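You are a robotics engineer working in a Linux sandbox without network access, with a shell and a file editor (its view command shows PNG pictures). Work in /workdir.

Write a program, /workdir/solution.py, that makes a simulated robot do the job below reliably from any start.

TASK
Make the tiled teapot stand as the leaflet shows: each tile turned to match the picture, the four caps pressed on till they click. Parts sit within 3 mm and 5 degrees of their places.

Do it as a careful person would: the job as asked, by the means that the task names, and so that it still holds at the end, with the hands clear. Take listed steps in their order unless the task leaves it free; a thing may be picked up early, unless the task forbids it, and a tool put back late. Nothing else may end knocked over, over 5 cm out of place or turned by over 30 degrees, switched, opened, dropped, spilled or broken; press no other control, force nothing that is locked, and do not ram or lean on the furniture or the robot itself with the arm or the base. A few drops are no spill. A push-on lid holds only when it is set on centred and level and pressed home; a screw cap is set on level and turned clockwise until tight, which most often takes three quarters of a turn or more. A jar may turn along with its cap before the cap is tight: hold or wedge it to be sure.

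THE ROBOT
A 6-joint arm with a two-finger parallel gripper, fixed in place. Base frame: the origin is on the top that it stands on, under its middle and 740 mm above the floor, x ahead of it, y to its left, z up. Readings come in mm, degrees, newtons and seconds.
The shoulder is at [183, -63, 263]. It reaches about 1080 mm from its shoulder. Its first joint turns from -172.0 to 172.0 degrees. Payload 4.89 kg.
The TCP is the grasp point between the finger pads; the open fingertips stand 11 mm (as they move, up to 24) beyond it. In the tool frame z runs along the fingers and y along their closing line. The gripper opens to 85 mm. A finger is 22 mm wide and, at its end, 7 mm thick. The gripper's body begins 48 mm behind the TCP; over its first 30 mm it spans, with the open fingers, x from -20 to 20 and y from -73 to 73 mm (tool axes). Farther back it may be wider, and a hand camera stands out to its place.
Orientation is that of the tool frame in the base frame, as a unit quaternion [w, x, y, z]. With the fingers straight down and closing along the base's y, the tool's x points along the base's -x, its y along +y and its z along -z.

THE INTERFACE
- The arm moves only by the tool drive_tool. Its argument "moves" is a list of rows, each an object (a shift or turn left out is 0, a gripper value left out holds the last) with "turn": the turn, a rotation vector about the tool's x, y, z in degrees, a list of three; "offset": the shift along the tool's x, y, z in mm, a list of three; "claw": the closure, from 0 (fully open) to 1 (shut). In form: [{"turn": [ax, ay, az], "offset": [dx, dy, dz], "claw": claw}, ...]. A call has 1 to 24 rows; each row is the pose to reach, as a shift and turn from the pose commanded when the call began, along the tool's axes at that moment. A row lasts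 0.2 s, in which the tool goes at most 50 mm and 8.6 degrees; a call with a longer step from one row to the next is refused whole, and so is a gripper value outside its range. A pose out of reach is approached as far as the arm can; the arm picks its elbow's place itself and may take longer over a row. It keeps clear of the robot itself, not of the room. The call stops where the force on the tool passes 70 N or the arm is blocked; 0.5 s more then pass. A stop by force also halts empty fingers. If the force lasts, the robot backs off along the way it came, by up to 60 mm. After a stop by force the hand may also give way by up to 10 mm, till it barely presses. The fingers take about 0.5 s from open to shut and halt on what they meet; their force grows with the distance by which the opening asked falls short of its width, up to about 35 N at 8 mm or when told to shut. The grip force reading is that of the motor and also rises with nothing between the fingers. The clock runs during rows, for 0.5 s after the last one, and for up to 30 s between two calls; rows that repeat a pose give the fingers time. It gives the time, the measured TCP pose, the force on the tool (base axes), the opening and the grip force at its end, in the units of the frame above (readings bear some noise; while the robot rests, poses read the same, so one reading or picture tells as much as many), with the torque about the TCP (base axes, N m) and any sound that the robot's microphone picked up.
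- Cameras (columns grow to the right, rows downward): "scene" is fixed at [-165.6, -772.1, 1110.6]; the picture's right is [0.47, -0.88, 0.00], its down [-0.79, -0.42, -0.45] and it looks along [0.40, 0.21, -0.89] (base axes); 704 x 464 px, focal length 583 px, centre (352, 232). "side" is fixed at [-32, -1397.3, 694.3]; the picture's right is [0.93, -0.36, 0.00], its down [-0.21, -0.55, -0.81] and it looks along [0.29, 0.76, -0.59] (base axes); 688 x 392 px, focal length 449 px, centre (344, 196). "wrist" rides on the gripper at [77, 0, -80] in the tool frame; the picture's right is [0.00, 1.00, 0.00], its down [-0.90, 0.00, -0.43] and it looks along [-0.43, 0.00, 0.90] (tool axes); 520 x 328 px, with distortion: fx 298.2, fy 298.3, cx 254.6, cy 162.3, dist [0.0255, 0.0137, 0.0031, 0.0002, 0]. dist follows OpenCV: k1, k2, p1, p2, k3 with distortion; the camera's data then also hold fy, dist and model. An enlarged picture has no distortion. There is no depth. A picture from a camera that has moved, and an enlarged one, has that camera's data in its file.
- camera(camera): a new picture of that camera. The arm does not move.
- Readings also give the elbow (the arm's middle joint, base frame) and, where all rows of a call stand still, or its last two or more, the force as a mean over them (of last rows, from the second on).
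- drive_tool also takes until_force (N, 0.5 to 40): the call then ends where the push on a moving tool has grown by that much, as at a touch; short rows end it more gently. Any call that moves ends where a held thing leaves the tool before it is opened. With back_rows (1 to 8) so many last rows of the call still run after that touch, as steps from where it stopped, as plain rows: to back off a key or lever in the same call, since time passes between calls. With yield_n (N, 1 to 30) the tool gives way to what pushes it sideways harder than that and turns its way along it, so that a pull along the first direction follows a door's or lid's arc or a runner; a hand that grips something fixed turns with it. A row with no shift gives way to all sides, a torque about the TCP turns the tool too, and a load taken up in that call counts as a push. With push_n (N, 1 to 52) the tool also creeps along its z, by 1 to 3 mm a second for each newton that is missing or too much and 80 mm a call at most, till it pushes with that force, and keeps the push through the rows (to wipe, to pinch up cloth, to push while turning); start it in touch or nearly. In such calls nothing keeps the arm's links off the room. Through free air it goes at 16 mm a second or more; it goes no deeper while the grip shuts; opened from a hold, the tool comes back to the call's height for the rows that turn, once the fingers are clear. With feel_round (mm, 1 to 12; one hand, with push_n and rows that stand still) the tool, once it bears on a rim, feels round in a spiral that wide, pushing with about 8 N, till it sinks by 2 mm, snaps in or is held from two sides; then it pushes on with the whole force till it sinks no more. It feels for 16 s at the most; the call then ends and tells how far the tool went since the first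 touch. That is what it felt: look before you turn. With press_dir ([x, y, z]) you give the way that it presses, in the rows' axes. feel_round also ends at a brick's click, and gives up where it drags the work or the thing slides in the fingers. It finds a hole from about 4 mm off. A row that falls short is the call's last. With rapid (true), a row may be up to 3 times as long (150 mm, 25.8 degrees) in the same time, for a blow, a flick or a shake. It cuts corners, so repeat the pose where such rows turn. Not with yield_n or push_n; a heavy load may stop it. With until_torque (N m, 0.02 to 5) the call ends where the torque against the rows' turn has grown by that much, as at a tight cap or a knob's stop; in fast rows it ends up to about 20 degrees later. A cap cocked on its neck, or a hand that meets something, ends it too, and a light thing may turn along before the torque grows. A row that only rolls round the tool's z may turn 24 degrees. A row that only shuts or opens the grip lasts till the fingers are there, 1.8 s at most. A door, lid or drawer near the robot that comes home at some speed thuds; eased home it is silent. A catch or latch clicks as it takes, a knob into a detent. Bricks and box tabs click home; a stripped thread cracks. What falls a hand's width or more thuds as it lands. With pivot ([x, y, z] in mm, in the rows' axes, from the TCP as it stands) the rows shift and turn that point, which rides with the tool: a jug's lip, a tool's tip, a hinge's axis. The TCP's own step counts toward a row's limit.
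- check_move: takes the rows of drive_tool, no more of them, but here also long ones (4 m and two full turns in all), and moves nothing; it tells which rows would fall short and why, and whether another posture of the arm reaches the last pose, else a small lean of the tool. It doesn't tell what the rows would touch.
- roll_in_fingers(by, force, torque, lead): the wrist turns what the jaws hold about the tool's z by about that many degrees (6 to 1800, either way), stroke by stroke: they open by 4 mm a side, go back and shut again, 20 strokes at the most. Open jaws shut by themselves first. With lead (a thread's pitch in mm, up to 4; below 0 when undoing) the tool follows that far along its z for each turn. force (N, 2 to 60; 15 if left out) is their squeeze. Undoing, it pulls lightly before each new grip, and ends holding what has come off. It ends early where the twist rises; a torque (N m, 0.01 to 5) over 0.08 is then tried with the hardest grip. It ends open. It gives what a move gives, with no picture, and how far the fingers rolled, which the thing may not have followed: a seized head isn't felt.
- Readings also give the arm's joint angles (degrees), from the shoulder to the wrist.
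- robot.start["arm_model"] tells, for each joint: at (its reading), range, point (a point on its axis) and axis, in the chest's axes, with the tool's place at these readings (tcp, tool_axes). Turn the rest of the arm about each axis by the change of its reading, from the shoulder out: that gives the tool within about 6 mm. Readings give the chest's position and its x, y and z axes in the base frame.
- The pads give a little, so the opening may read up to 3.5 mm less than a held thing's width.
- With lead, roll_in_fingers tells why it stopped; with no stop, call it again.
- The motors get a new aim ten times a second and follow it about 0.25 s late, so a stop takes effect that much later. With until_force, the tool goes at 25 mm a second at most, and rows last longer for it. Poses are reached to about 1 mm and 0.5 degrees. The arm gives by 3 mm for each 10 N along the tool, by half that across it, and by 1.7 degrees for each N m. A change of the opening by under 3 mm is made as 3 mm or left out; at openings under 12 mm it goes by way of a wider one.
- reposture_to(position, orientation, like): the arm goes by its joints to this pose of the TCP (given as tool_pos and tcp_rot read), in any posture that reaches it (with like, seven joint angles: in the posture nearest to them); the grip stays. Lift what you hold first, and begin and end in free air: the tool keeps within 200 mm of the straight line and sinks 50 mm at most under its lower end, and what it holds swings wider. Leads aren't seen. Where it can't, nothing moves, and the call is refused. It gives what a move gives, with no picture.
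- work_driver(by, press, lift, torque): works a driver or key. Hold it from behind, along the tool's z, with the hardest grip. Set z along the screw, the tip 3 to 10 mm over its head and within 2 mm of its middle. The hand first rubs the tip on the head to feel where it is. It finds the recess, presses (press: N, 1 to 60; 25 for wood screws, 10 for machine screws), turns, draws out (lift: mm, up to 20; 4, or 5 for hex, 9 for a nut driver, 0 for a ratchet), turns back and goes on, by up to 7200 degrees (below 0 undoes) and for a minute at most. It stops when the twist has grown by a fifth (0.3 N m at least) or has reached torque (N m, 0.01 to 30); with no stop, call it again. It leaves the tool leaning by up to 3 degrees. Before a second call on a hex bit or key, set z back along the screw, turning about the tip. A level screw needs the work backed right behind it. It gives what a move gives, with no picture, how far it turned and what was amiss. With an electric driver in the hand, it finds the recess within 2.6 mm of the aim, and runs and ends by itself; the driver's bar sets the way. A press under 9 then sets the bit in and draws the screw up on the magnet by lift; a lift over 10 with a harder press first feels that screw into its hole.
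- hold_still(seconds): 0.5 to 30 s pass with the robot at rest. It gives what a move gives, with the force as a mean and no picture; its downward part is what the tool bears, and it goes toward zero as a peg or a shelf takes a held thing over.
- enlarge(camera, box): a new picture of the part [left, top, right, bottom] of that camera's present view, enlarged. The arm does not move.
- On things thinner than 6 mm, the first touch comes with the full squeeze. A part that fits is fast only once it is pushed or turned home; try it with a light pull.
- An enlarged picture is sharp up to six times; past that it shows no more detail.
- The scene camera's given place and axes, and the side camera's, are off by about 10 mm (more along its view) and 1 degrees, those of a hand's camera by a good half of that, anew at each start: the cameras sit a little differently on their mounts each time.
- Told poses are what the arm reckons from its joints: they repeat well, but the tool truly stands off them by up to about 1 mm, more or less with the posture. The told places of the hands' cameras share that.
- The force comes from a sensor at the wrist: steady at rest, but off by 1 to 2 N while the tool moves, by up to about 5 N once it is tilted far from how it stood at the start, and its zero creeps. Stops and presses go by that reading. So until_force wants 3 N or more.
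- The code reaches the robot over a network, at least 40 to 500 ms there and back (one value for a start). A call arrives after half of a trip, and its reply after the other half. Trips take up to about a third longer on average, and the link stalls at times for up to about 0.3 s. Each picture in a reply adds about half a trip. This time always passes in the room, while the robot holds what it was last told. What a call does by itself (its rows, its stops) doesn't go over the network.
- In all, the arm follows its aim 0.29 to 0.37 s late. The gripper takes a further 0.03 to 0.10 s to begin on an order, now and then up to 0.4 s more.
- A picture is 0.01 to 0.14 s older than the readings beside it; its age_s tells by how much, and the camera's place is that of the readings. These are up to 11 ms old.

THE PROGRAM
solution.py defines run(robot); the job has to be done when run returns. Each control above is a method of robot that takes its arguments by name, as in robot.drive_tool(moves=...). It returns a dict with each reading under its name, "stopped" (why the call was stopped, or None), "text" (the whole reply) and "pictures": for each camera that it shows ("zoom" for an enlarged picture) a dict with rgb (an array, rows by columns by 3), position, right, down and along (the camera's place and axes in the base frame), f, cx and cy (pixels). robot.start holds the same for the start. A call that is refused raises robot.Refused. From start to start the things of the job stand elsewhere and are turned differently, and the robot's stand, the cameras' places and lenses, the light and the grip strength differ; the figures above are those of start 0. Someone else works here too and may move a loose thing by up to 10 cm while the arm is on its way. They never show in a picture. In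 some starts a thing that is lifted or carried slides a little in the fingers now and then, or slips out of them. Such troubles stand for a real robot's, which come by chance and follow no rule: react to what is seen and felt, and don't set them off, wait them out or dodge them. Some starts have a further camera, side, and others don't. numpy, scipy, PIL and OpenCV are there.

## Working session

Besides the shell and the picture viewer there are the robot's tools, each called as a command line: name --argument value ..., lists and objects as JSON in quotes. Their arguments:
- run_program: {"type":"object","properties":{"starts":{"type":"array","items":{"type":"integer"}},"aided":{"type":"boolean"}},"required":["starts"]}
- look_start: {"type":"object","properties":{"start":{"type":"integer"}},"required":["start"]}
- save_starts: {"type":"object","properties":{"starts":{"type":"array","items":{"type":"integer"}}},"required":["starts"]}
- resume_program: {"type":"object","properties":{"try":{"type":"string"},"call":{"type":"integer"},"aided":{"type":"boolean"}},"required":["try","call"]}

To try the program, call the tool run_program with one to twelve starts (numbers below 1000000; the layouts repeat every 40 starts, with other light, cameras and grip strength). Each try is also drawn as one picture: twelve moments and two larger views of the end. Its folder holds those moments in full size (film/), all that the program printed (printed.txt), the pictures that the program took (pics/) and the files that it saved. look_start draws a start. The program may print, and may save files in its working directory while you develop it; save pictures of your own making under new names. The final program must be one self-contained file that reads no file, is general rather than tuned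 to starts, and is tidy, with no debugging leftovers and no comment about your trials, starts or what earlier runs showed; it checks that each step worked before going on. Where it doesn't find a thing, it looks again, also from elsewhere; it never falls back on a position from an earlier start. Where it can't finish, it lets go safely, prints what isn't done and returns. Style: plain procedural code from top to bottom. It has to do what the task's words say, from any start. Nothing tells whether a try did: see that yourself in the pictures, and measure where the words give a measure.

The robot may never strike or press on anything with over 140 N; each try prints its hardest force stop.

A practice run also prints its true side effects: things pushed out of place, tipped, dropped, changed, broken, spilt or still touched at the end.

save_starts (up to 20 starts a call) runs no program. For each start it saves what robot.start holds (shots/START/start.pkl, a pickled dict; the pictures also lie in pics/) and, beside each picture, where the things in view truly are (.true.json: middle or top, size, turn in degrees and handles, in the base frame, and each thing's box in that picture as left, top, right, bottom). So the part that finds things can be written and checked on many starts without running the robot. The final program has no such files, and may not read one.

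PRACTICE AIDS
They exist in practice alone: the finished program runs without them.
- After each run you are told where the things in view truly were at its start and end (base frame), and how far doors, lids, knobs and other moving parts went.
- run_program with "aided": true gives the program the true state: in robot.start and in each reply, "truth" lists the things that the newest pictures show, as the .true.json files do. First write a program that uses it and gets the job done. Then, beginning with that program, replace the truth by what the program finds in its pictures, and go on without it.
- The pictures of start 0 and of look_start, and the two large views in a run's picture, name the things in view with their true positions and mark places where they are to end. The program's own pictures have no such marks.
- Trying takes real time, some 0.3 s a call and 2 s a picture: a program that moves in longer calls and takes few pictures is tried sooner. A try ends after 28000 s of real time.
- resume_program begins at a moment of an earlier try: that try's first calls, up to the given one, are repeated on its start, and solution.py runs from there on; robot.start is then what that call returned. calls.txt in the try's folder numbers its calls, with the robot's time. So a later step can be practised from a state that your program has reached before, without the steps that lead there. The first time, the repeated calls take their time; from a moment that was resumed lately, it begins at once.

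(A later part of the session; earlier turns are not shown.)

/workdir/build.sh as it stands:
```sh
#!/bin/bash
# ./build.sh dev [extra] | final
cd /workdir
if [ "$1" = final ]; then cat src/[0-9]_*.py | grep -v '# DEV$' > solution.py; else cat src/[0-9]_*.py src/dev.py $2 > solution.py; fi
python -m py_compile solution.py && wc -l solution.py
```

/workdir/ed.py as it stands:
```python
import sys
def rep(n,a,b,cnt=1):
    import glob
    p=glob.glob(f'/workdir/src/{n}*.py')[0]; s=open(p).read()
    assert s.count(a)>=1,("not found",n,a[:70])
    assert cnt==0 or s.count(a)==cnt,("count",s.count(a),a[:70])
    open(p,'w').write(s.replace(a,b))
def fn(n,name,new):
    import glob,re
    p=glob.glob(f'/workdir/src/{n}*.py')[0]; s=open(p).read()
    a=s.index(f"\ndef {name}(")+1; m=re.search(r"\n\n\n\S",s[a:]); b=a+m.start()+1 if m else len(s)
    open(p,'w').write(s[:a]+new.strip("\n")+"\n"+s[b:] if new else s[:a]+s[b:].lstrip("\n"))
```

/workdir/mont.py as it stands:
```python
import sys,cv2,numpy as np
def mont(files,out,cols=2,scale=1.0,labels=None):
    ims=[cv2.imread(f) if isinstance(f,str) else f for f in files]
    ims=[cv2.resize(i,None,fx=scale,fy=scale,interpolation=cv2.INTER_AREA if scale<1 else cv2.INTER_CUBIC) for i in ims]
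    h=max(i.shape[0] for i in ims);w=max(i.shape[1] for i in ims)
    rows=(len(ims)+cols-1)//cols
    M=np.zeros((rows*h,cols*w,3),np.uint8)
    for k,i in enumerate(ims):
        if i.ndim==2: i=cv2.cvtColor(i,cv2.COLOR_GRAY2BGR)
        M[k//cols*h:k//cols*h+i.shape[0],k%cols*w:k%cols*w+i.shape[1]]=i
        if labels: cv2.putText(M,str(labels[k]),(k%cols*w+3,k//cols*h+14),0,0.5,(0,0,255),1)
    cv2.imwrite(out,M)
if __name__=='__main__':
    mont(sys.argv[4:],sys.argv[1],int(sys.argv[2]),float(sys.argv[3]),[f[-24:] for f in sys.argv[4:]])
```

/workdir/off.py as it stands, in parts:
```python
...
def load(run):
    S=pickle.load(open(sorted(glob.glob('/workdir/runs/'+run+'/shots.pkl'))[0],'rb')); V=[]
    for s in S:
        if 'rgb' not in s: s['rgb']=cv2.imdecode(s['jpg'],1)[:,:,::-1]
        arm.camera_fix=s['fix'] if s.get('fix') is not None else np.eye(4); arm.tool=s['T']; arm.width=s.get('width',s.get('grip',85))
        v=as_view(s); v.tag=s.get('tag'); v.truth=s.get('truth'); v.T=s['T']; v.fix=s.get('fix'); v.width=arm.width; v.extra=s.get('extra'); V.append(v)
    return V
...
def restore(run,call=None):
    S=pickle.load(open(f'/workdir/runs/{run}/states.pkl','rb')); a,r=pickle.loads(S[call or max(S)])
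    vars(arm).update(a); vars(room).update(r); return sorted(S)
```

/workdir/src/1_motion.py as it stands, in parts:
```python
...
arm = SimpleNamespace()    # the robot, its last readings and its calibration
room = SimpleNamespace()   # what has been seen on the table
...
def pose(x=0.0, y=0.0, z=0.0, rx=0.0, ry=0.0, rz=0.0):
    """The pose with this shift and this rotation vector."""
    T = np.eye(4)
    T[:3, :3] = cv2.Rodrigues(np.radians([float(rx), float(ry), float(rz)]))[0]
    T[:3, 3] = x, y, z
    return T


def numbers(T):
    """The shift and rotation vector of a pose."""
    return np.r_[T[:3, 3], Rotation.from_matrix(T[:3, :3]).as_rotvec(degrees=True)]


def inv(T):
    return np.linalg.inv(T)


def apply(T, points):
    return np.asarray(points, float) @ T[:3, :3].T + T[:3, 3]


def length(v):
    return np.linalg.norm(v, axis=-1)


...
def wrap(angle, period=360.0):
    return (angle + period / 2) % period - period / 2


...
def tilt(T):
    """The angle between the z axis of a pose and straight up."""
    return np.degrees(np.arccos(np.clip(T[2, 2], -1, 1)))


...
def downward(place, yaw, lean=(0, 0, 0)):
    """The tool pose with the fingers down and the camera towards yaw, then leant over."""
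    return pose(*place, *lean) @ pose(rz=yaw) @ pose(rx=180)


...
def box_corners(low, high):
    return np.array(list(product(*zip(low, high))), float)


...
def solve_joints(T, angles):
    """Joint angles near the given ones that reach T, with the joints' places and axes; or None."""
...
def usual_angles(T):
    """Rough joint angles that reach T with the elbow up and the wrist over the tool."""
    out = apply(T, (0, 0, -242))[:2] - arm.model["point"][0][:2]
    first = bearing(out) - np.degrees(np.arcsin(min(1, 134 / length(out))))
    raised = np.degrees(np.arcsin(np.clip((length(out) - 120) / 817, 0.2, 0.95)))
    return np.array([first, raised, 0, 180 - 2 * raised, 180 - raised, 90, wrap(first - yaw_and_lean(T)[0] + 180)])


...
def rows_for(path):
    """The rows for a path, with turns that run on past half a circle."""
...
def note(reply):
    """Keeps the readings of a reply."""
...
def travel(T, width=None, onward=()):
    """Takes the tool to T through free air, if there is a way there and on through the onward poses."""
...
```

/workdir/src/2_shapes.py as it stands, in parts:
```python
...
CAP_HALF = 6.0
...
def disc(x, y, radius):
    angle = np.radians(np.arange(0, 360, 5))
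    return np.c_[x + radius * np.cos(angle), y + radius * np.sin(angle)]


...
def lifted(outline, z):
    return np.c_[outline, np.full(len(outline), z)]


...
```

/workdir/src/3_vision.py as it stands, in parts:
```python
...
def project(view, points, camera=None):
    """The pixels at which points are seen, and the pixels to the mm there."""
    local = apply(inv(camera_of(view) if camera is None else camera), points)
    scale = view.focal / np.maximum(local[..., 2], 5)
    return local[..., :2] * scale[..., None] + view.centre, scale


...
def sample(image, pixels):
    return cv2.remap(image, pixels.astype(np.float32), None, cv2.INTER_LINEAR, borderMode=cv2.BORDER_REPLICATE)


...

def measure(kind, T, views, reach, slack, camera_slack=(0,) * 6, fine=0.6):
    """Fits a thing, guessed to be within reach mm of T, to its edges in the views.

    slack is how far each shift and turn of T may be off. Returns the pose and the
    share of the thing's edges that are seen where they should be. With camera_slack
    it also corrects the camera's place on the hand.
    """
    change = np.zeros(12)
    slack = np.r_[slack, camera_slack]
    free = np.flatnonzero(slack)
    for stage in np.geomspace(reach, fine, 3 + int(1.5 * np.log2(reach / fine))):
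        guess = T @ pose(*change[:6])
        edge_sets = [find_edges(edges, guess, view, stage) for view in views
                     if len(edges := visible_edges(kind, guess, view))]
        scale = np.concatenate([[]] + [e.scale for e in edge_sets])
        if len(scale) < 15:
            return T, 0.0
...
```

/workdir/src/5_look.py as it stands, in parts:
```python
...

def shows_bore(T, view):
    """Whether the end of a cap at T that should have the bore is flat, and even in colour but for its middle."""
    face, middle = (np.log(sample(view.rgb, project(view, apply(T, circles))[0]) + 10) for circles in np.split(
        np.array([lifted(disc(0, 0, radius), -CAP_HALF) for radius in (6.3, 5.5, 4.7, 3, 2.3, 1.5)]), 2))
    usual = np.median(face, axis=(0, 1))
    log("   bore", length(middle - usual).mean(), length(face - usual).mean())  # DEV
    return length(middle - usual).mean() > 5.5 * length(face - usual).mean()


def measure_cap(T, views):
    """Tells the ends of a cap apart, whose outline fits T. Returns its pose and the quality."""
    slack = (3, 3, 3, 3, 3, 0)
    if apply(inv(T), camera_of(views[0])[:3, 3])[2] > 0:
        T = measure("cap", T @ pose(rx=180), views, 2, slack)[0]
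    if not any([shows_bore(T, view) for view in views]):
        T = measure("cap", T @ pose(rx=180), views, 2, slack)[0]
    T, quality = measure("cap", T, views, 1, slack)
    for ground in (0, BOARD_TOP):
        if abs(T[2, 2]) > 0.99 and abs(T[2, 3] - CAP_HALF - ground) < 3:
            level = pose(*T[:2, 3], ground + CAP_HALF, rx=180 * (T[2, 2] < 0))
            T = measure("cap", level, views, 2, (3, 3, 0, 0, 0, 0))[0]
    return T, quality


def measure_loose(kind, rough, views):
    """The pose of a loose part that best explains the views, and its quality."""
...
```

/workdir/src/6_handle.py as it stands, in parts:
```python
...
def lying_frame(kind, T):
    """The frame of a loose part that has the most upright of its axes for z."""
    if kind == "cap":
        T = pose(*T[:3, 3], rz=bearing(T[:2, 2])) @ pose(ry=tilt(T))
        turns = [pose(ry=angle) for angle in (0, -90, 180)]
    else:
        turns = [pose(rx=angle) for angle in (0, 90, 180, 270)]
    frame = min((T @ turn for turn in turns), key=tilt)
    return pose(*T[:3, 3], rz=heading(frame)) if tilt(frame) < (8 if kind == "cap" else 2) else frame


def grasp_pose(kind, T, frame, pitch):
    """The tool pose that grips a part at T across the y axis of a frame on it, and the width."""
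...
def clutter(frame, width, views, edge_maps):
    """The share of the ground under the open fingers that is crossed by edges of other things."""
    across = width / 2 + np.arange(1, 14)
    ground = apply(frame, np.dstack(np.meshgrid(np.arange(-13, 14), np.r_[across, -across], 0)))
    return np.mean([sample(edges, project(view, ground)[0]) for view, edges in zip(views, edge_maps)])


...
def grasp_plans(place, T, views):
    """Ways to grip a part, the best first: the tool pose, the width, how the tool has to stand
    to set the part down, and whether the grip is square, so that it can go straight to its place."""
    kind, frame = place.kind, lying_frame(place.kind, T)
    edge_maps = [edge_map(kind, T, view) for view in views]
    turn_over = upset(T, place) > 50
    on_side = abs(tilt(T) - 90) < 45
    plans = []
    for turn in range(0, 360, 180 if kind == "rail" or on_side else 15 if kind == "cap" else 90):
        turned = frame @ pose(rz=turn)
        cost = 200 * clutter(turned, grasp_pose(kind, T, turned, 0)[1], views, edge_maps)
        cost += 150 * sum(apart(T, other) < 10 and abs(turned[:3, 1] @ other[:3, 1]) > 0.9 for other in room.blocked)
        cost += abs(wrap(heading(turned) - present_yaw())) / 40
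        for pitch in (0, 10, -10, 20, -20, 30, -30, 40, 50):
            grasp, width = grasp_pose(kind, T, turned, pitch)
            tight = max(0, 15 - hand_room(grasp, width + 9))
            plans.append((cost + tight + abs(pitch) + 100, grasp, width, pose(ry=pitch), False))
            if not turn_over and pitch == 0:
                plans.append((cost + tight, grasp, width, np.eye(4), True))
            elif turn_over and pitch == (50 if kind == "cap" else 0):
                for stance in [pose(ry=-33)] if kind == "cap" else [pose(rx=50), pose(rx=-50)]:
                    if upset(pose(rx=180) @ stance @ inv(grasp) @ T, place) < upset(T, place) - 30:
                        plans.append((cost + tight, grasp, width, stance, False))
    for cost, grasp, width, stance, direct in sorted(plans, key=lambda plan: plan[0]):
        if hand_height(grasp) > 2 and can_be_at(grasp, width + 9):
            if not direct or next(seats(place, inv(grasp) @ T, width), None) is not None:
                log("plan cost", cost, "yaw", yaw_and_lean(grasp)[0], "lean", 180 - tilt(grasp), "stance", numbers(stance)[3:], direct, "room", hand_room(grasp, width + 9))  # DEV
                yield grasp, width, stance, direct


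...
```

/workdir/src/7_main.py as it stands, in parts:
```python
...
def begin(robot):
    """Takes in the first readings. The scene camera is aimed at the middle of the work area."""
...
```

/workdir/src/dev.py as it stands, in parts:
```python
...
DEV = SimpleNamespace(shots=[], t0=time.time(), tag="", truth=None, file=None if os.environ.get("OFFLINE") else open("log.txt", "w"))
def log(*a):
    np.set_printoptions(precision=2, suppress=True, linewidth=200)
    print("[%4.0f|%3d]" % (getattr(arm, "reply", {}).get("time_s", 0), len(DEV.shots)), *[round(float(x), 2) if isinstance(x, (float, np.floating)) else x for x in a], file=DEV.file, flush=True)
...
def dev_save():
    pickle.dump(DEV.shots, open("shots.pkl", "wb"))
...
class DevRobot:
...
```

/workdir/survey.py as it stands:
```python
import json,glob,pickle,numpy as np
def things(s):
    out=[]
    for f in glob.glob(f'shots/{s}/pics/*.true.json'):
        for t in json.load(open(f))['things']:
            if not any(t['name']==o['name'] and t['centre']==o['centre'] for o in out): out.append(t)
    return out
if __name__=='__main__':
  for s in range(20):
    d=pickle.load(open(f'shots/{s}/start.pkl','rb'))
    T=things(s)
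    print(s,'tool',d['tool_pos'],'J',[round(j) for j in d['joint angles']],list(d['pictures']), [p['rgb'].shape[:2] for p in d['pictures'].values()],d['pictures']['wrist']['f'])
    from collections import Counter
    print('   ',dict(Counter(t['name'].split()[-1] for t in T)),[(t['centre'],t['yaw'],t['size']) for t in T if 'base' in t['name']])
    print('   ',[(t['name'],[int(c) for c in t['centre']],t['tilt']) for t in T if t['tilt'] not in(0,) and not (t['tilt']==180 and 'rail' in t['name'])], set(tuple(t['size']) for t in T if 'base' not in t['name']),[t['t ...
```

View /workdir/tmp/a.png

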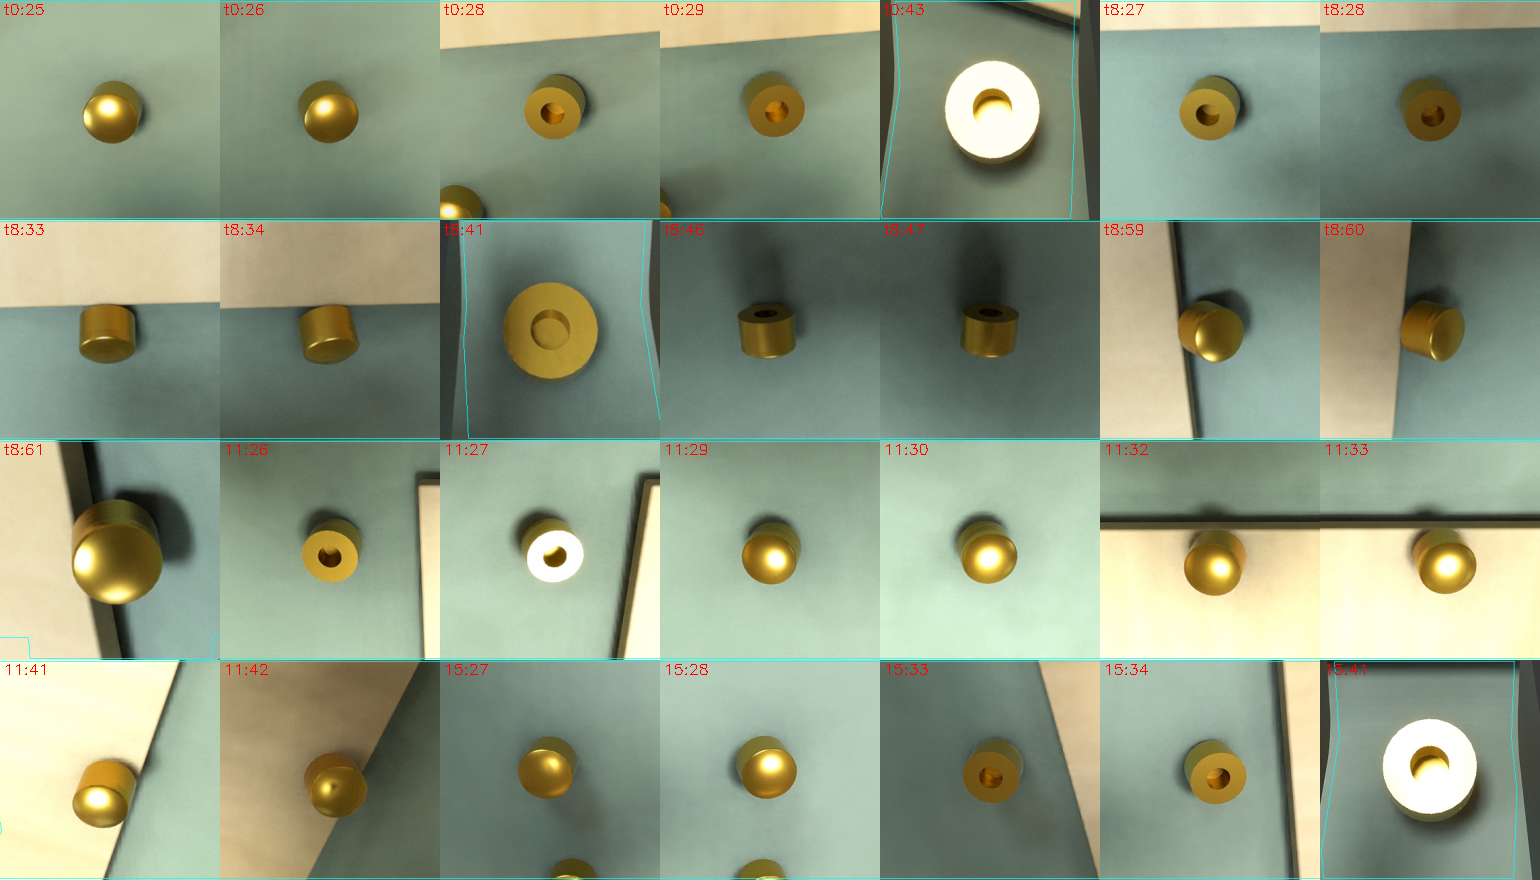

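```bash
cd /workdir && python - <<'E'
from ed import *
rep(3,'''def measure(kind, T, views, reach''','''def without_glare(view):
    """The view with white patches, where a cap mirrors a lamp, painted like brass."""
    white = np.uint8(cv2.GaussianBlur(view.rgb.min(2), (0, 0), 1) > 232)
    glare = cv2.connectedComponents(np.pad(white, 1, constant_values=1))[1][1:-1, 1:-1, None] > 1
    return SimpleNamespace(**{**vars(view), "light": view.light * np.where(glare, np.float32((1, 1, 0.2)), 1)})


def measure(kind, T, views, reach''')
rep(3,'''    change = np.zeros(12)
''','''    if kind == "cap":
        views = [without_glare(view) for view in views]
    change = np.zeros(12)
''')
fn(5,'shows_bore','''def shows_bore(T, view):
    """Whether the end of a cap at T that should have the bore is even in colour, as the domed end is not."""
    circles = [lifted(disc(0, 0, radius), -CAP_HALF) for radius in (4.4, 5.2, 6, 6.8)]
    face = np.log(sample(cv2.GaussianBlur(view.rgb, (0, 0), 1), project(view, apply(T, circles))[0]) + 10)
    DEV.bore = getattr(DEV, "bore", []) + [round(float(np.median(length(face - np.median(face, axis=(0, 1))))), 2)]; log("   bore", DEV.bore[-1])  # DEV
    return np.median(length(face - np.median(face, axis=(0, 1)))) < 0.12
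''')
E
cat > tmp/t3.py <<'E'
from off import *
import off
off.log=lambda *a:None
for run in ('018_start0','018_start8','018_start11','018_start15'):
    V=load(run); S=pickle.load(open(f'runs/{run}/shots.pkl','rb')); room.base=pose(5000); room.places=[]
    for i,s in enumerate(S):
        if 'rough' in s:
            rough,n=s['rough']; arm.camera_fix=s['fix']; DEV.bore=[]
            T,q=measure_loose('cap',rough,V[i-n+1:i+1]); last=T
            print(run[-2:],i,T[:3,3],round(tilt(T)),round(q,2),DEV.bore)
        if s['tag']=='pregrasp':
            T,q=measure('cap',last,[V[i]],3,(2,2,.5,.3,.3,1)); print('   pre',numbers(inv(last)@T)[:3],round(q,2))
E
python - < tmp/t3.py
```

```text
t0 26 [  94.84 -863.04    6.  ] 0 0.81 [0.62, 0.4]
t0 29 [ 156.72 -854.31    6.  ] 180 0.84 [0.09, 0.06]
t0 32 [ 124.55 -814.1     6.  ] 0 0.82 [0.66, 0.43]
t0 35 [  327.09 -1032.33    17.  ] 102 0.44 [0.1, 0.07]
t0 39 [  325.88 -1033.38    14.42] 111 0.41 [0.12, 0.05]
t0 42 [ 156.75 -854.27    6.  ] 180 0.84 [0.15, 0.08]
   pre [ 0.3   0.27 -0.03] 0.73
t8 28 [ 454.42 -171.34    6.  ] 180 0.81 [0.12, 0.06]
t8 31 [ 536.49 -280.28    6.  ] 0 0.83 [0.58, 0.25]
t8 34 [ 439.15 -347.58    9.94] 34 0.9 [0.25, 0.24]
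t8 37 [ 390.78 -134.72   15.  ] 0 0.77 [0.59, 0.32]
t8 40 [ 454.37 -171.24    6.  ] 180 0.79 [0.11, 0.05]
   pre [-0.2   0.25 -0.72] 0.93
t8 47 [ 539.52 -524.12    8.29] 90 0.97 [0.11, 0.19]
t8 50 [ 539.52 -524.36    7.65] 91 0.99 [0.12, 0.16]
   pre [-0.36 -0.1  -0.17] 0.85
t8 57 [ 539.96 -523.88    6.  ] 0 0.82 [0.48, 0.34]
t8 60 [ 439.24 -347.34    9.68] 38 0.9 [0.25, 0.25]
   pre [0.5  0.09 0.32] 0.85
11 27 [ 626.33 -356.53    6.  ] 180 0.86 [0.09, 0.0]
11 30 [ 408.08 -346.9     6.  ] 0 0.88 [0.31, 0.27]
11 33 [ 553.59 -301.59   15.  ] 0 0.9 [0.3, 0.25]
11 36 [ 365.84 -244.15    6.  ] 0 0.87 [0.28, 0.25]
11 39 [ 626.45 -356.69    6.  ] 180 0.82 [0.09, 0.0]
11 42 [ 553.38 -301.63   15.  ] 0 0.93 [0.34, 0.22]
11 45 [ 408.13 -347.12    6.  ] 0 0.82 [0.38, 0.22]
11 48 [ 553.49 -301.51   15.  ] 0 0.87 [0.26, 0.22]
11 51 [ 365.57 -243.99    6.  ] 0 0.82 [0.39, 0.18]
15 28 [ 571.74 -570.71    6.  ] 0 0.86 [0.26, 0.3]
15 31 [ 597.64 -604.22    6.  ] 0 0.85 [0.27, 0.3]
15 34 [ 672.08 -601.85    6.  ] 180 0.82 [0.05, 0.08]
15 37 [ 575.73 -447.11   15.  ] 0 0.88 [0.25, 0.27]
15 40 [ 671.8  -602.16    6.  ] 180 0.85 [0.04, 0.08]
   pre [-0.11 -0.16 -0.47] 0.7
```

```bash
cd /workdir && cat > tmp/t4.py <<'E'
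from off import *
import off
off.log=lambda *a:None
def sb(T,view):
    R=np.arange(1.6,7.3,.4)
    circles=[lifted(disc(0,0,r),-CAP_HALF) for r in R]
    f=np.log(sample(cv2.GaussianBlur(view.rgb,(0,0),1),project(view,apply(T,circles))[0]).mean(2)+10)
    face=f[(R>4.3)&(R<6.9)]
    a=np.abs(face-np.median(face)).mean()
    g=np.abs(np.diff(f,axis=0)); Rm=R[1:]-.2
    rim=np.median(g[(Rm>2.5)&(Rm<4.3)].max(0)); out=np.median(g[(Rm>4.7)&(Rm<6.5)].max(0))
    DEV.bore.append((round(float(a),2),round(float(rim),2),round(float(out),2)))
    return a<.07
off.shows_bore=sb
for run in ('018_start0','018_start8','018_start11','018_start15'):
    V=load(run); S=pickle.load(open(f'runs/{run}/shots.pkl','rb')); room.base=pose(5000); room.places=[]
    for i,s in enumerate(S):
        if 'rough' in s:
            rough,n=s['rough']; arm.camera_fix=s['fix']; DEV.bore=[]
            T,q=measure_loose('cap',rough,V[i-n+1:i+1]); last=T
            if q>.6: print(run[-2:],i,round(tilt(T)),DEV.bore)
E
python - < tmp/t4.py
```

```text
t0 26 0 [(0.39, 0.05, 0.06), (0.33, 0.04, 0.03)]
t0 29 180 [(0.05, 0.19, 0.01), (0.03, 0.13, 0.01)]
t0 32 0 [(0.39, 0.05, 0.06), (0.33, 0.05, 0.04)]
t0 42 180 [(0.08, 0.27, 0.01), (0.04, 0.12, 0.01)]
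t8 28 180 [(0.06, 0.35, 0.01), (0.03, 0.26, 0.02)]
t8 31 0 [(0.43, 0.05, 0.06), (0.26, 0.03, 0.04)]
t8 34 34 [(0.12, 0.03, 0.03), (0.1, 0.02, 0.04)]
t8 37 0 [(0.42, 0.05, 0.07), (0.29, 0.04, 0.05)]
t8 40 180 [(0.06, 0.33, 0.01), (0.03, 0.23, 0.02)]
t8 47 90 [(0.06, 0.25, 0.02), (0.11, 0.23, 0.03)]
t8 50 91 [(0.07, 0.26, 0.02), (0.1, 0.22, 0.03)]
t8 57 0 [(0.29, 0.1, 0.08), (0.32, 0.04, 0.03)]
t8 60 38 [(0.22, 0.03, 0.03), (0.1, 0.02, 0.02)]
11 27 180 [(0.05, 0.7, 0.01), (0.0, 0.63, 0.0)]
11 30 0 [(0.2, 0.08, 0.08), (0.15, 0.11, 0.11)]
11 33 0 [(0.2, 0.07, 0.07), (0.13, 0.11, 0.11)]
11 36 0 [(0.18, 0.1, 0.08), (0.15, 0.13, 0.11)]
11 39 180 [(0.05, 0.71, 0.01), (0.0, 0.63, 0.0)]
11 42 0 [(0.26, 0.06, 0.08), (0.18, 0.04, 0.04)]
11 45 0 [(0.25, 0.1, 0.09), (0.19, 0.03, 0.04)]
11 48 0 [(0.2, 0.11, 0.1), (0.19, 0.04, 0.05)]
11 51 0 [(0.28, 0.09, 0.07), (0.13, 0.03, 0.03)]
15 28 0 [(0.21, 0.02, 0.03), (0.24, 0.05, 0.06)]
15 31 0 [(0.22, 0.02, 0.03), (0.25, 0.05, 0.06)]
15 34 180 [(0.02, 0.23, 0.01), (0.04, 0.26, 0.01)]
15 37 0 [(0.17, 0.02, 0.04), (0.22, 0.05, 0.07)]
15 40 180 [(0.02, 0.22, 0.01), (0.04, 0.26, 0.01)]
```

```bash
cd /workdir && python - <<'E'
from ed import *
fn(5,'shows_bore','''def shows_bore(T, view):
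    """Whether the end of a cap at T that should have the bore shows the bore's sharp rim."""
    circles = apply(T, [lifted(disc(0, 0, radius), -CAP_HALF) for radius in np.linspace(2.4, 6.4, 11)])
    shades = np.log(sample(cv2.GaussianBlur(view.rgb, (0, 0), 1), project(view, circles)[0]).mean(2) + 10)
    rim, face = (np.median(steps.max(0)) for steps in np.split(np.abs(np.diff(shades, axis=0)), [6]))
    log("   bore", rim, face)  # DEV
    return rim > 2.5 * face + 0.02
''')
rep(5,'if not any([shows_bore(T, view) for view in views]):','if not any(shows_bore(T, view) for view in views):')
rep(6,'''        cost = 200 * clutter(turned, grasp_pose(kind, T, turned, 0)[1], views, edge_maps)
''','''        grasp, width = grasp_pose(kind, T, turned, 0)
        cost = 200 * clutter(turned, width, views, edge_maps) + 10 * (inv(turned) @ grasp)[2, 3]
''')
E
./build.sh dev
```

```text
1604 solution.py
```

run_program --starts '[40,48,51]' --aided true

```text
start 40: the program ran to its end; ended at 1478 s after 1094 calls; force stops 0; side effects: none; picture: runs/019_start40/film.png
truly, at the start (base frame, mm): slate base middle [341.0, -581.0, 18.0], turned -98.0 degrees; flower tile middle [321.0, -348.0, 16.0], turned -174.0 degrees; border tile middle [220.0, -174.0, 16.0], turned -2.0 degrees; corner tile middle [459.0, -262.0, 14.0], turned 127.0 degrees; border tile middle [287.0, -189.0, 16.0], turned -1.0 degrees; corner tile middle [220.0, -260.0, 16.0], turned 2.0 degrees; border tile middle [443.0, -361.0, 16.0], turned -10.0 degrees; corner tile middle [326.0, -256.0, 16.0], turned -15.0 degrees; border tile middle [397.0, -124.0, 14.0], turned 64.0 degrees; corner tile middle [220.0, -346.0, 16.0], turned -178.0 degrees; frame rail middle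 [268.0, -841.0, 16.0], turned -93.0 degrees; frame rail middle [313.0, -949.0, 16.0], turned -81.0 degrees; frame rail middle [376.0, -846.0, 16.0], turned -93.0 degrees; frame rail middle [428.0, -849.0, 16.0], turned -93.0 degrees; corner cap middle [243.0, -720.0, 15.0], turned -6.0 degrees; corner cap middle [94.0, -863.0, 6.0], turned -66.0 degrees
truly, at the end (base frame, mm): slate base middle [341.0, -581.0, 18.0], turned -98.0 degrees; flower tile middle [342.0, -581.0, 21.0], turned 173.0 degrees; border tile middle [389.0, -587.0, 21.0], turned 83.0 degrees; corner tile middle [395.0, -539.0, 21.0], turned 172.0 degrees; border tile middle [348.0, -532.0, 21.0], turned 172.0 degrees; corner tile middle [288.0, -623.0, 21.0], turned -7.0 degrees; border tile middle [335.0, -628.0, 21.0], turned -7.0 degrees; corner tile middle [300.0, -527.0, 21.0], turned -98.0 degrees; border tile middle [293.0, -574.0, 21.0], turned -97.0 degrees; corner tile middle [383.0, -636.0, 21.0], turned 83.0 degrees; frame rail middle [331.0, -662.0, 21.0], turned -8.0 degrees; frame rail middle [352.0, -499.0, 21.0], turned 173.0 degrees; frame rail middle [423.0, -592.0, 21.0], turned -98.0 degrees; frame rail middle [260.0, -570.0, 21.0], turned -97.0 degrees; corner cap middle [249.0, -651.0, 35.0], turned 32.0 degrees; corner cap middle [433.0, -510.0, 35.0], turned 91.0 degrees
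A step failed: the fingers missed the cap.
A step failed: the cap is no longer where it was seen.
A step failed: the cap is no longer where it was seen.
A step failed: the cap is no longer where it was seen.
The stand is finished.

start 48: the program ran to its end; ended at 571 s after 461 calls; force stops 0; side effects: none; picture: runs/019_start48/film.png
truly, at the start (base frame, mm): slate base middle [275.0, -556.0, 18.0], turned 89.0 degrees; flower tile middle [308.0, -706.0, 15.0], turned -54.0 degrees; border tile middle [380.0, -926.0, 16.0], turned 178.0 degrees; corner tile middle [200.0, -840.0, 16.0], turned 88.0 degrees; border tile middle [309.0, -968.0, 16.0], turned -30.0 degrees; corner tile middle [380.0, -840.0, 16.0], turned -178.0 degrees; border tile middle [180.0, -767.0, 16.0], turned 155.0 degrees; corner tile middle [290.0, -840.0, 16.0], turned -92.0 degrees; border tile middle [162.0, -919.0, 16.0], turned -89.0 degrees; corner tile middle [380.0, -754.0, 16.0], turned 2.0 degrees; frame rail middle [340.0, -260.0, 16.0], turned 90.0 degrees; frame rail middle [288.0, -260.0, 16.0], turned 90.0 degrees; frame rail middle [231.0, -260.0, 16.0], turned 90.0 degrees; frame rail middle [179.0, -260.0, 16.0], turned 90.0 degrees; corner cap middle [439.0, -348.0, 10.0], turned 171.0 degrees; corner cap middle [537.0, -281.0, 6.0], turned -102.0 degrees
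truly, at the end (base frame, mm): slate base middle [275.0, -556.0, 18.0], turned 89.0 degrees; flower tile middle [275.0, -556.0, 21.0], turned -91.0 degrees; border tile middle [380.0, -926.0, 16.0], turned 178.0 degrees; corner tile middle [200.0, -840.0, 16.0], turned 88.0 degrees; border tile middle [230.0, -518.0, 21.0], turned 54.0 degrees; corner tile middle [380.0, -840.0, 16.0], turned -178.0 degrees; border tile middle [180.0, -767.0, 16.0], turned 155.0 degrees; corner tile middle [290.0, -840.0, 16.0], turned -92.0 degrees; border tile middle [274.0, -605.0, 21.0], turned -1.0 degrees; corner tile middle [380.0, -754.0, 16.0], turned 2.0 degrees; frame rail middle [277.0, -474.0, 21.0], turned 179.0 degrees; frame rail middle [273.0, -639.0, 21.0], turned -1.0 degrees; frame rail middle [231.0, -260.0, 16.0], turned 90.0 degrees; frame rail middle [179.0, -260.0, 16.0], turned 90.0 degrees; corner cap middle [440.0, -348.0, 10.0], turned 170.0 degrees; corner cap middle [537.0, -281.0, 6.0], turned -102.0 degrees
A step failed: the border tile is out of the hand's reach.
A step failed: the border tile is out of the hand's reach.
A step failed: the arm stopped on its way: stopped in row 12: the held thing left the tool; the commanded pose is now the measured one.
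A step failed: the fingers met something on their way round the border tile.
A step failed: the fingers met something on their way round the border tile.
A step failed: the fingers met something on their way round the border tile.
A step failed: the fingers met something on their way round the border tile.
A step failed: the fingers met something on their way round the border tile.
A step failed: the fingers met something on their way round the border tile.
A step failed: the fingers met something on their way round the border tile.
Not done: border tile, border tile, border tile, corner tile, corner tile, corner tile, corner tile, rail, rail, cap, cap, cap, cap

start 51: the program ran to its end; ended at 574 s after 423 calls; force stops 0; side effects: none; picture: runs/019_start51/film.png
truly, at the start (base frame, mm): slate base middle [406.0, 56.0, 18.0], turned -46.0 degrees; flower tile middle [316.0, 185.0, 15.0], turned -90.0 degrees; border tile middle [66.0, 245.0, 16.0], turned 43.0 degrees; corner tile middle [289.0, 360.0, 13.0], turned 123.0 degrees; border tile middle [98.0, 347.0, 14.0], turned 157.0 degrees; corner tile middle [127.0, 184.0, 16.0], turned 47.0 degrees; border tile middle [374.0, 240.0, 14.0], turned -151.0 degrees; corner tile middle [302.0, 277.0, 16.0], turned -38.0 degrees; border tile middle [174.0, 428.0, 13.0], turned 19.0 degrees; corner tile middle [233.0, 116.0, 16.0], turned -136.0 degrees; frame rail middle [566.0, -198.0, 16.0], turned -45.0 degrees; frame rail middle [603.0, -161.0, 16.0], turned -45.0 degrees; frame rail middle [643.0, -121.0, 16.0], turned -45.0 degrees; frame rail middle [680.0, -84.0, 16.0], turned -45.0 degrees; corner cap middle [366.0, -244.0, 6.0], turned 70.0 degrees; corner cap middle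 [408.0, -347.0, 6.0], turned 164.0 degrees
truly, at the end (base frame, mm): slate base middle [406.0, 56.0, 18.0], turned -46.0 degrees; flower tile middle [316.0, 185.0, 15.0], turned -90.0 degrees; border tile middle [66.0, 245.0, 16.0], turned 43.0 degrees; corner tile middle [289.0, 360.0, 13.0], turned 123.0 degrees; border tile middle [98.0, 347.0, 14.0], turned 157.0 degrees; corner tile middle [127.0, 184.0, 16.0], turned 47.0 degrees; border tile middle [374.0, 240.0, 14.0], turned -151.0 degrees; corner tile middle [302.0, 277.0, 16.0], turned -38.0 degrees; border tile middle [174.0, 428.0, 13.0], turned 19.0 degrees; corner tile middle [233.0, 116.0, 16.0], turned -136.0 degrees; frame rail middle [463.0, -3.0, 21.0], turned -136.0 degrees; frame rail middle [350.0, 116.0, 21.0], turned -136.0 degrees; frame rail middle [643.0, -121.0, 16.0], turned -45.0 degrees; frame rail middle [680.0, -84.0, 16.0], turned -45.0 degrees; corner cap middle [366.0, -244.0, 6.0], turned 70.0 degrees; corner cap middle [408.0, -347.0, 6.0], turned 164.0 degrees
A step failed: the fingertips cannot get to the stand.
A step failed: the fingertips cannot get to the stand.
A step failed: the fingertips cannot get to the stand.
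A step failed: the fingertips cannot get to the stand.
A step failed: the fingertips cannot get to the stand.
A step failed: the rail did not come up cleanly.
A step failed: the fingertips cannot get to the stand.
A step failed: the fingertips cannot get to the stand.
Not done: rail, flower tile, border tile, border tile, border tile, border tile, corner tile, corner tile, corner tile, corner tile, rail, rail, cap, cap, cap, cap
```

```bash
cd /workdir; grep -n -e TROUBLE runs/019_start51/log.txt | head -3; grep -e 'check:' runs/019_start51/log.txt | sed 's/  */ /g' | cut -c1-170 | uniq -c | sed -n 1,14p; ./lg 019_start51 130 260 140 | sed 's/| truth.*//'
```

```text
53:[ 285| 48] TROUBLE the fingertips cannot get to the stand
65:[ 316| 55] TROUBLE the fingertips cannot get to the stand
78:[ 358| 65] TROUBLE the fingertips cannot get to the stand
      1 [ 12| 4] check: [-56.64 137.17 330. ] (row 7: the arm would meet the robot's body; short by 12.0 mm and 3.0 degrees; no clear po
      1 [ 12| 4] check: [-56.64 137.17 330. ] (row 10: the arm would meet the robot's body; short by 8.0 mm and 5.0 degrees; no clear po
      1 [ 12| 4] check: [-106.71 179.64 330. ] (row 12: the arm would meet the robot's body; short by 18.0 mm and 7.0 degrees; no clear p
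      1 [ 12| 4] check: [-106.71 179.64 330. ] (row 14: the arm would meet the robot's body; short by 18.0 mm and 16.0 degrees; no clear 
      1 [ 12| 4] check: [-69.6 295.15 330. ] (row 19: the arm would meet the robot's body; short by 24.0 mm and 10.0 degrees; no clear 
      1 [ 12| 4] check: [-69.6 295.15 330. ] (row 18: the arm would meet the robot's body; short by 6.0 mm and 4.0 degrees; no clear po
      1 [ 12| 4] check: [-112.08 245.08 330. ] (row 17: the arm would meet the robot's body; short by 10.0 mm and 5.0 degrees; no clear p
      1 [ 12| 4] check: [-112.08 245.08 330. ] (row 13: the arm would meet the robot's body; short by 5.0 mm and 3.0 degrees; no clear po
      1 [ 12| 4] check: [-78.31 189.63 330. ] (row 11: the arm would meet the robot's body; short by 22.0 mm and 6.0 degrees; no clear p
      1 [ 12| 4] check: [-78.31 189.63 330. ] (row 16: the arm would meet the robot's body; short by 12.0 mm and 8.0 degrees; no clear p
      1 [ 12| 4] check: [-25.08 351.15 330. ] (row 12: the arm would meet the robot's body; short by 12.0 mm and 4.0 degrees; no clear p
      1 [ 12| 4] check: [-25.08 351.15 330. ] (row 11: the arm would meet the robot's body; short by 6.0 mm and 6.0 degrees; no clear po
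      1 [ 12| 4] check: [ 8.06 297.23 330. ] (row 9: the arm would meet the robot's body; short by 6.0 mm and 0.0 degrees; no clear pos
      1 [ 12| 4] check: [ 8.06 297.23 330. ] (row 8: the arm would meet the robot's body; short by 6.0 mm and 0.0 degrees; no clear pos
[ 137| 24] calibrated [406.28 56.38 0. 0. 0. 43.76] 0.76 [-3.28 -6.8 2.11 -0.13 -0.27 -0.02] 12
[ 137| 24] calibrated [406.43 56.54 0. 0. 0. 43.77] 0.78 [-3.24 -6.78 2.11 -0.13 -0.27 -0.02] 4
[ 137| 24] ===== rail [ 0. -82.] call 96
[ 158| 25] examine rail [ 566.11 -197.27 14. ] 0.99 [(0.97, 0), (0.94, 54), (0.63, 110)]
[ 160| 27] -> [ 565.76 -197.35 16.5 ] yaw 135.07 tilt 0.32 q 0.74 
[ 160| 27] plan cost 204.26 yaw 135.07 lean 0.0 stance [0. 0. 0.] True room 207.7
[ 165| 28] pregrasp [ 0.22 -0.32 -0.21 0.05 0.01 -0.06] 0.89
[ 169| 28] gripped 18.0 of 18.0 force [0.4 0.1 0.2] [ 0.37 0.04 -0.5 -0.19 -0.17 -0.16]
[ 172| 29] held [ 0.02 -0.43 0.1 ] [0.17 0.13 0.02] at [-11.87 0.13 19.87] q 0.73 w 18.0 
[ 176| 30] base check [-1.02 1.16 -0.44] 0.64
[ 198| 35] held [-0.01 -0.06 -0.2 ] [-0.1 -0.17 -0. ] at [-11.97 -0.04 19.87] q 0.91 w 18.0 
[ 199| 35] lined up 0 [-0.11 0.51 0.6 -0.09]
[ 203| 35] lowered [ 0.14 -0.19 0.14 0.21 0.38 -0.29] F [ 0.3 -0.2 0.5] [0.08, 0.04, 0.03]
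[ 212| 35] rail top 28.08 0.08 [ 0.4 -0.5 0.7]
[ 218| 35] rail top 28.28 0.28 [0.2 0.3 1.3]
[ 221| 36] base check [ 0.08 -0.07 -0.11] 0.75
[ 232| 37] placed rail [-0.14 0.12 0.08] [ 0. 0. -0.09] q 0.87
[ 232| 37] ===== rail [ 0. 82.] call 149
[ 236| 38] examine rail [ 603.37 -161.32 14. ] 0.99 [(0.98, 0), (0.91, 58), (0.71, 117)]
[ 238| 40] -> [ 602.19 -160.42 16.41] yaw 135.03 tilt 0.31 q 0.79 
[ 238| 40] plan cost 201.87 yaw 135.03 lean 0.0 stance [0. 0. 0.] True room 162.41
[ 243| 41] pregrasp [-0.12 -0.9 -0.24 0.04 0. -0.04] 0.89
[ 248| 41] gripped 18.0 of 18.0 force [0.3 0. 0.6] [ 0.14 -0.16 0.11 0.06 -0.15 0.06]
[ 250| 42] held [ 0.03 -0.38 0.17] [-0.18 0.21 0.01] at [-12. 0.21 19.28] q 0.69 w 18.0 
[ 254| 43] base check [-0.5 0.64 -0.41] 0.65
```

View /workdir/runs/019_start51/film.png

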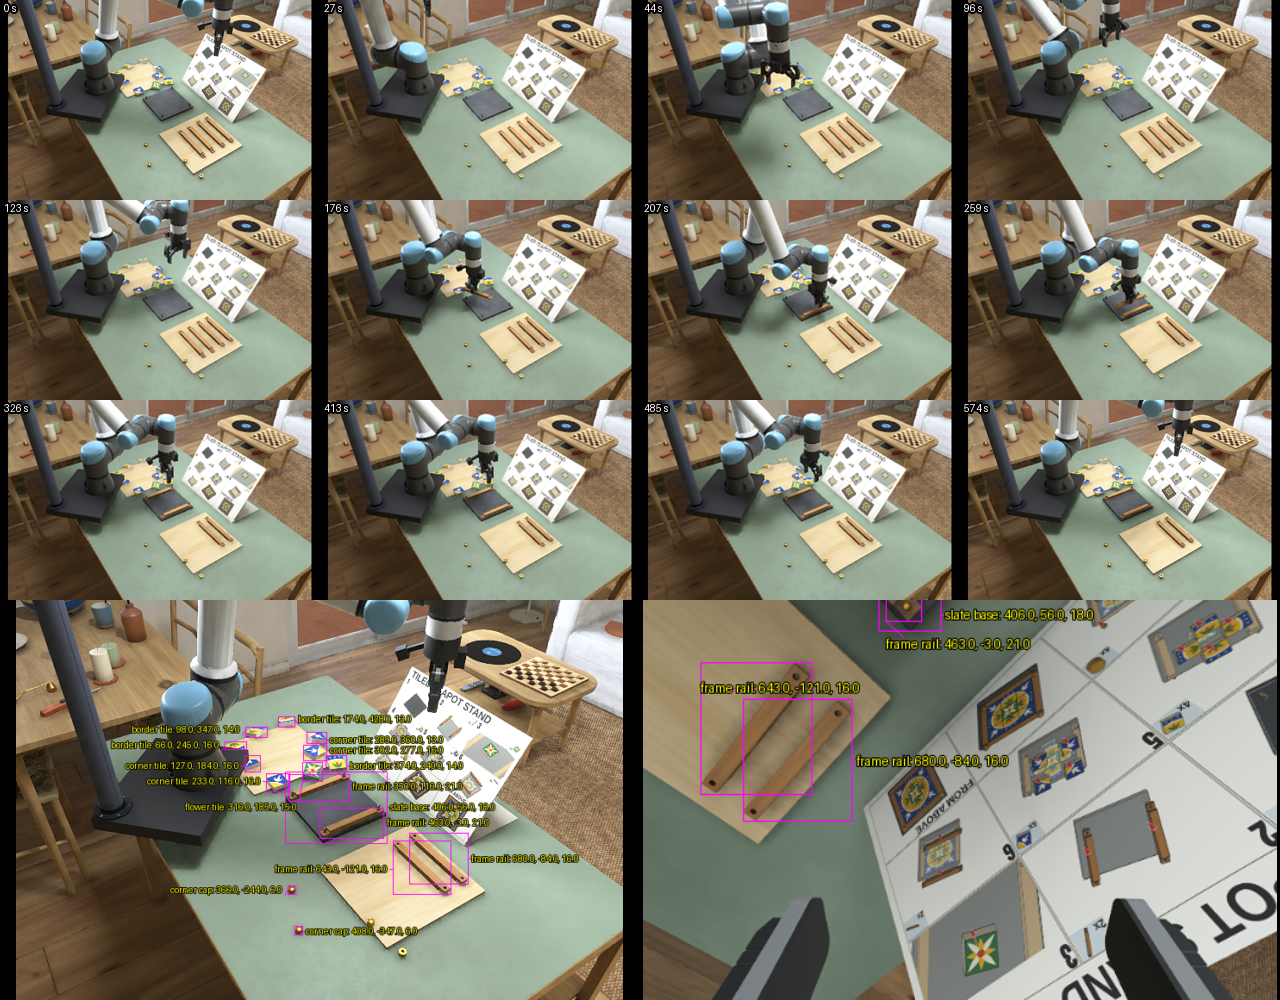

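```bash
cd /workdir && python - <<'E'
from off import *
from survey import things
for s in range(20):
    b=[t for t in things(s) if 'base' in t['name']][0]
    B=pose(*b['centre'][:2],0,rz=b['yaw'])
    r=lambda P: sorted(length(apply(B,P)[:,:2]-(60,0)).round().astype(int).tolist())
    print(s,b['centre'][:2],b['yaw'],'pins',r(box_corners((-82,-82,0),(82,82,0))[::2]),'rails',r([(82,0,0),(-82,0,0),(0,82,0),(0,-82,0)])[:2],'corner',r(box_corners((-48,-48,0),(48,48,0))[::2])[0])
restore('019_start51')
for r in (200,220,230,240,250,260,270,280):
    row=[]
    for lean in (0,5,10,15,20):
        for z in (50,90):
            T=downward((60+r,0,z),0,(0,lean,0)); s=solve_joints(T,usual_angles(T)); row.append(round(float(s[0][3]),1) if s else None)
    print(r,row)
print(arm.model['range'])
E
```

```text
0 [341.0, -581.0] -98.0 pins [532, 633, 678, 759] rails [579, 604] corner 579
1 [347.0, -564.0] -105.0 pins [517, 637, 649, 749] rails [574, 581] corner 565
2 [344.0, -537.0] -92.0 pins [496, 588, 647, 720] rails [538, 571] corner 542
3 [296.0, -555.0] 77.0 pins [489, 596, 632, 718] rails [539, 559] corner 536
4 [347.0, -540.0] -98.0 pins [497, 604, 640, 726] rails [547, 567] corner 545
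5 [412.0, 89.0] -38.0 pins [248, 367, 395, 478] rails [303, 319] corner 296
6 [291.0, -573.0] -90.0 pins [513, 582, 672, 726] rails [543, 592] corner 556
7 [409.0, 25.0] -46.0 pins [235, 359, 378, 466] rails [292, 304] corner 282
8 [276.0, -556.0] 89.0 pins [492, 562, 650, 705] rails [522, 571] corner 535
9 [296.0, -566.0] -80.0 pins [519, 560, 682, 714] rails [534, 601] corner 557
10 [341.0, -518.0] -79.0 pins [489, 546, 651, 694] rails [512, 570] corner 530
11 [406.0, 56.0] -46.0 pins [237, 349, 388, 465] rails [287, 311] corner 284
12 [316.0, -491.0] -102.0 pins [438, 555, 576, 669] rails [493, 506] corner 486
13 [285.0, -522.0] -95.0 pins [459, 547, 612, 680] rails [498, 534] corner 504
14 [322.0, -557.0] -62.0 pins [535, 544, 699, 706] rails [534, 617] corner 567
15 [531.0, -271.0] -57.0 pins [435, 520, 589, 655] rails [472, 511] corner 479
16 [330.0, -537.0] -86.0 pins [496, 567, 654, 710] rails [526, 574] corner 539
17 [329.0, 74.0] -50.0 pins [175, 262, 337, 390] rails [207, 256] corner 217
18 [345.0, -550.0] -92.0 pins [509, 599, 660, 732] rails [549, 584] corner 554
19 [342.0, -571.0] -103.0 pins [522, 636, 659, 752] rails [576, 588] corner 569
200 [None, None, None, None, None, None, 161.5, 158.9, 157.9, 155.6]
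220 [None, None, None, None, 161.9, 159.5, 158.3, 156.0, 154.7, 152.6]
230 [None, None, None, 161.5, 160.3, 158.0, 156.7, 154.5, 153.1, 151.1]
240 [None, None, None, 160.0, 158.7, 156.5, 155.1, 153.0, 151.5, 149.6]
250 [None, None, 160.8, 158.6, 157.1, 155.0, 153.5, 151.5, 149.9, 148.1]
260 [None, 160.7, 159.2, 157.1, 155.5, 153.5, 151.9, 150.0, 148.3, 146.6]
270 [161.2, 159.2, 157.5, 155.6, 153.9, 152.0, 150.3, 148.5, 146.7, 145.1]
280 [159.6, 157.7, 155.9, 154.1, 152.3, 150.5, 148.7, 147.0, 145.2, 143.6]
[[-170.  170.]
 [ -95.  112.]
 [   0.    0.]
 [   2.  164.]
 [ -66.  273.]
 [-170.  170.]
 [-175.  175.]]
```

```bash
cd /workdir && cat > src/x_exp.py <<'E'
def run(robot):
    robot = DevRobot(robot); begin(robot)
    try:
        log(arm.angles, arm.tool[:3, 3])
        T = downward((330, -200, 330), 180)
        log(travel(T, 30), arm.angles)
        T = downward((330, -200, 130), 180)
        log(travel(T, 30), arm.angles)
        def flip(T):
            like = arm.angles.copy(); s = np.sign(like[5])
            like[4] -= 180 * s; like[5] *= -1; like[6] = wrap(like[6] + 180)
            x, y, z, w = Rotation.from_matrix(T[:3, :3]).as_quat().tolist()
            t = time.time()
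            try:
                note(arm.robot.reposture_to(position=T[:3, 3].tolist(), orientation=[w, x, y, z], like=like.tolist())); arm.aim = T
                log("flipped", like, arm.angles, time.time() - t, numbers(inv(T) @ arm.tool))
            except robot.Refused as e: log("refused", e)
        P = downward((60 + 200 * .8, -200 * .6, 50), 0)
        log(arm.robot.check_move(moves=rows_for([P]))["text"])
        flip(T)
        for r in (160, 175, 190, 210, 240):
            for z in (45, 90):
                out = []
                for rel in (0, 90, 180, 270):
                    P = downward((60 + r * .8, -r * .6, z), -37 + rel)
                    text = arm.robot.check_move(moves=rows_for([downward(T[:3, 3], -37 + rel), P]))["text"]
                    out.append(text[text.index("("):][:110] if "short by" in text else "ok")
                log(r, z, out)
        flip(T); flip(T); flip(T)
    finally:
        dev_save()
E
./build.sh dev src/x_exp.py
```

```text
1635 solution.py
```

run_program --starts '[17]' --aided true

```text
start 17: the program ran to its end; ended at 35 s after 49 calls; force stops 0; side effects: none; picture: runs/020_start17/film.png
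truly, at the start (base frame, mm): slate base middle [329.0, 74.0, 18.0], turned -50.0 degrees; flower tile middle [181.0, 257.0, 16.0], turned -42.0 degrees; border tile middle [-4.0, 315.0, 16.0], turned 43.0 degrees; corner tile middle [184.0, 382.0, 16.0], turned -47.0 degrees; border tile middle [24.0, 402.0, 16.0], turned -132.0 degrees; corner tile middle [57.0, 255.0, 16.0], turned 47.0 degrees; border tile middle [246.0, 297.0, 16.0], turned 41.0 degrees; corner tile middle [64.0, 347.0, 16.0], turned -143.0 degrees; border tile middle [98.0, 489.0, 14.0], turned 146.0 degrees; corner tile middle [120.0, 218.0, 16.0], turned -167.0 degrees; frame rail middle [505.0, -122.0, 16.0], turned -44.0 degrees; frame rail middle [541.0, -84.0, 16.0], turned -44.0 degrees; frame rail middle [580.0, -43.0, 16.0], turned -44.0 degrees; frame rail middle [616.0, -5.0, 16.0], turned -44.0 degrees; corner cap middle [373.0, -84.0, 15.0], turned -42.0 degrees; corner cap middle [522.0, -253.0, 15.0], turned -159.0 degrees
truly, at the end (base frame, mm): slate base middle [329.0, 74.0, 18.0], turned -50.0 degrees; flower tile middle [181.0, 257.0, 16.0], turned -42.0 degrees; border tile middle [-4.0, 315.0, 16.0], turned 43.0 degrees; corner tile middle [184.0, 382.0, 16.0], turned -47.0 degrees; border tile middle [24.0, 402.0, 16.0], turned -132.0 degrees; corner tile middle [57.0, 255.0, 16.0], turned 47.0 degrees; border tile middle [246.0, 297.0, 16.0], turned 41.0 degrees; corner tile middle [64.0, 347.0, 16.0], turned -143.0 degrees; border tile middle [98.0, 489.0, 14.0], turned 146.0 degrees; corner tile middle [120.0, 218.0, 16.0], turned -167.0 degrees; frame rail middle [505.0, -122.0, 16.0], turned -44.0 degrees; frame rail middle [541.0, -84.0, 16.0], turned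 -44.0 degrees; frame rail middle [580.0, -43.0, 16.0], turned -44.0 degrees; frame rail middle [616.0, -5.0, 16.0], turned -44.0 degrees; corner cap middle [373.0, -84.0, 15.0], turned -42.0 degrees; corner cap middle [522.0, -253.0, 15.0], turned -159.0 degrees
```

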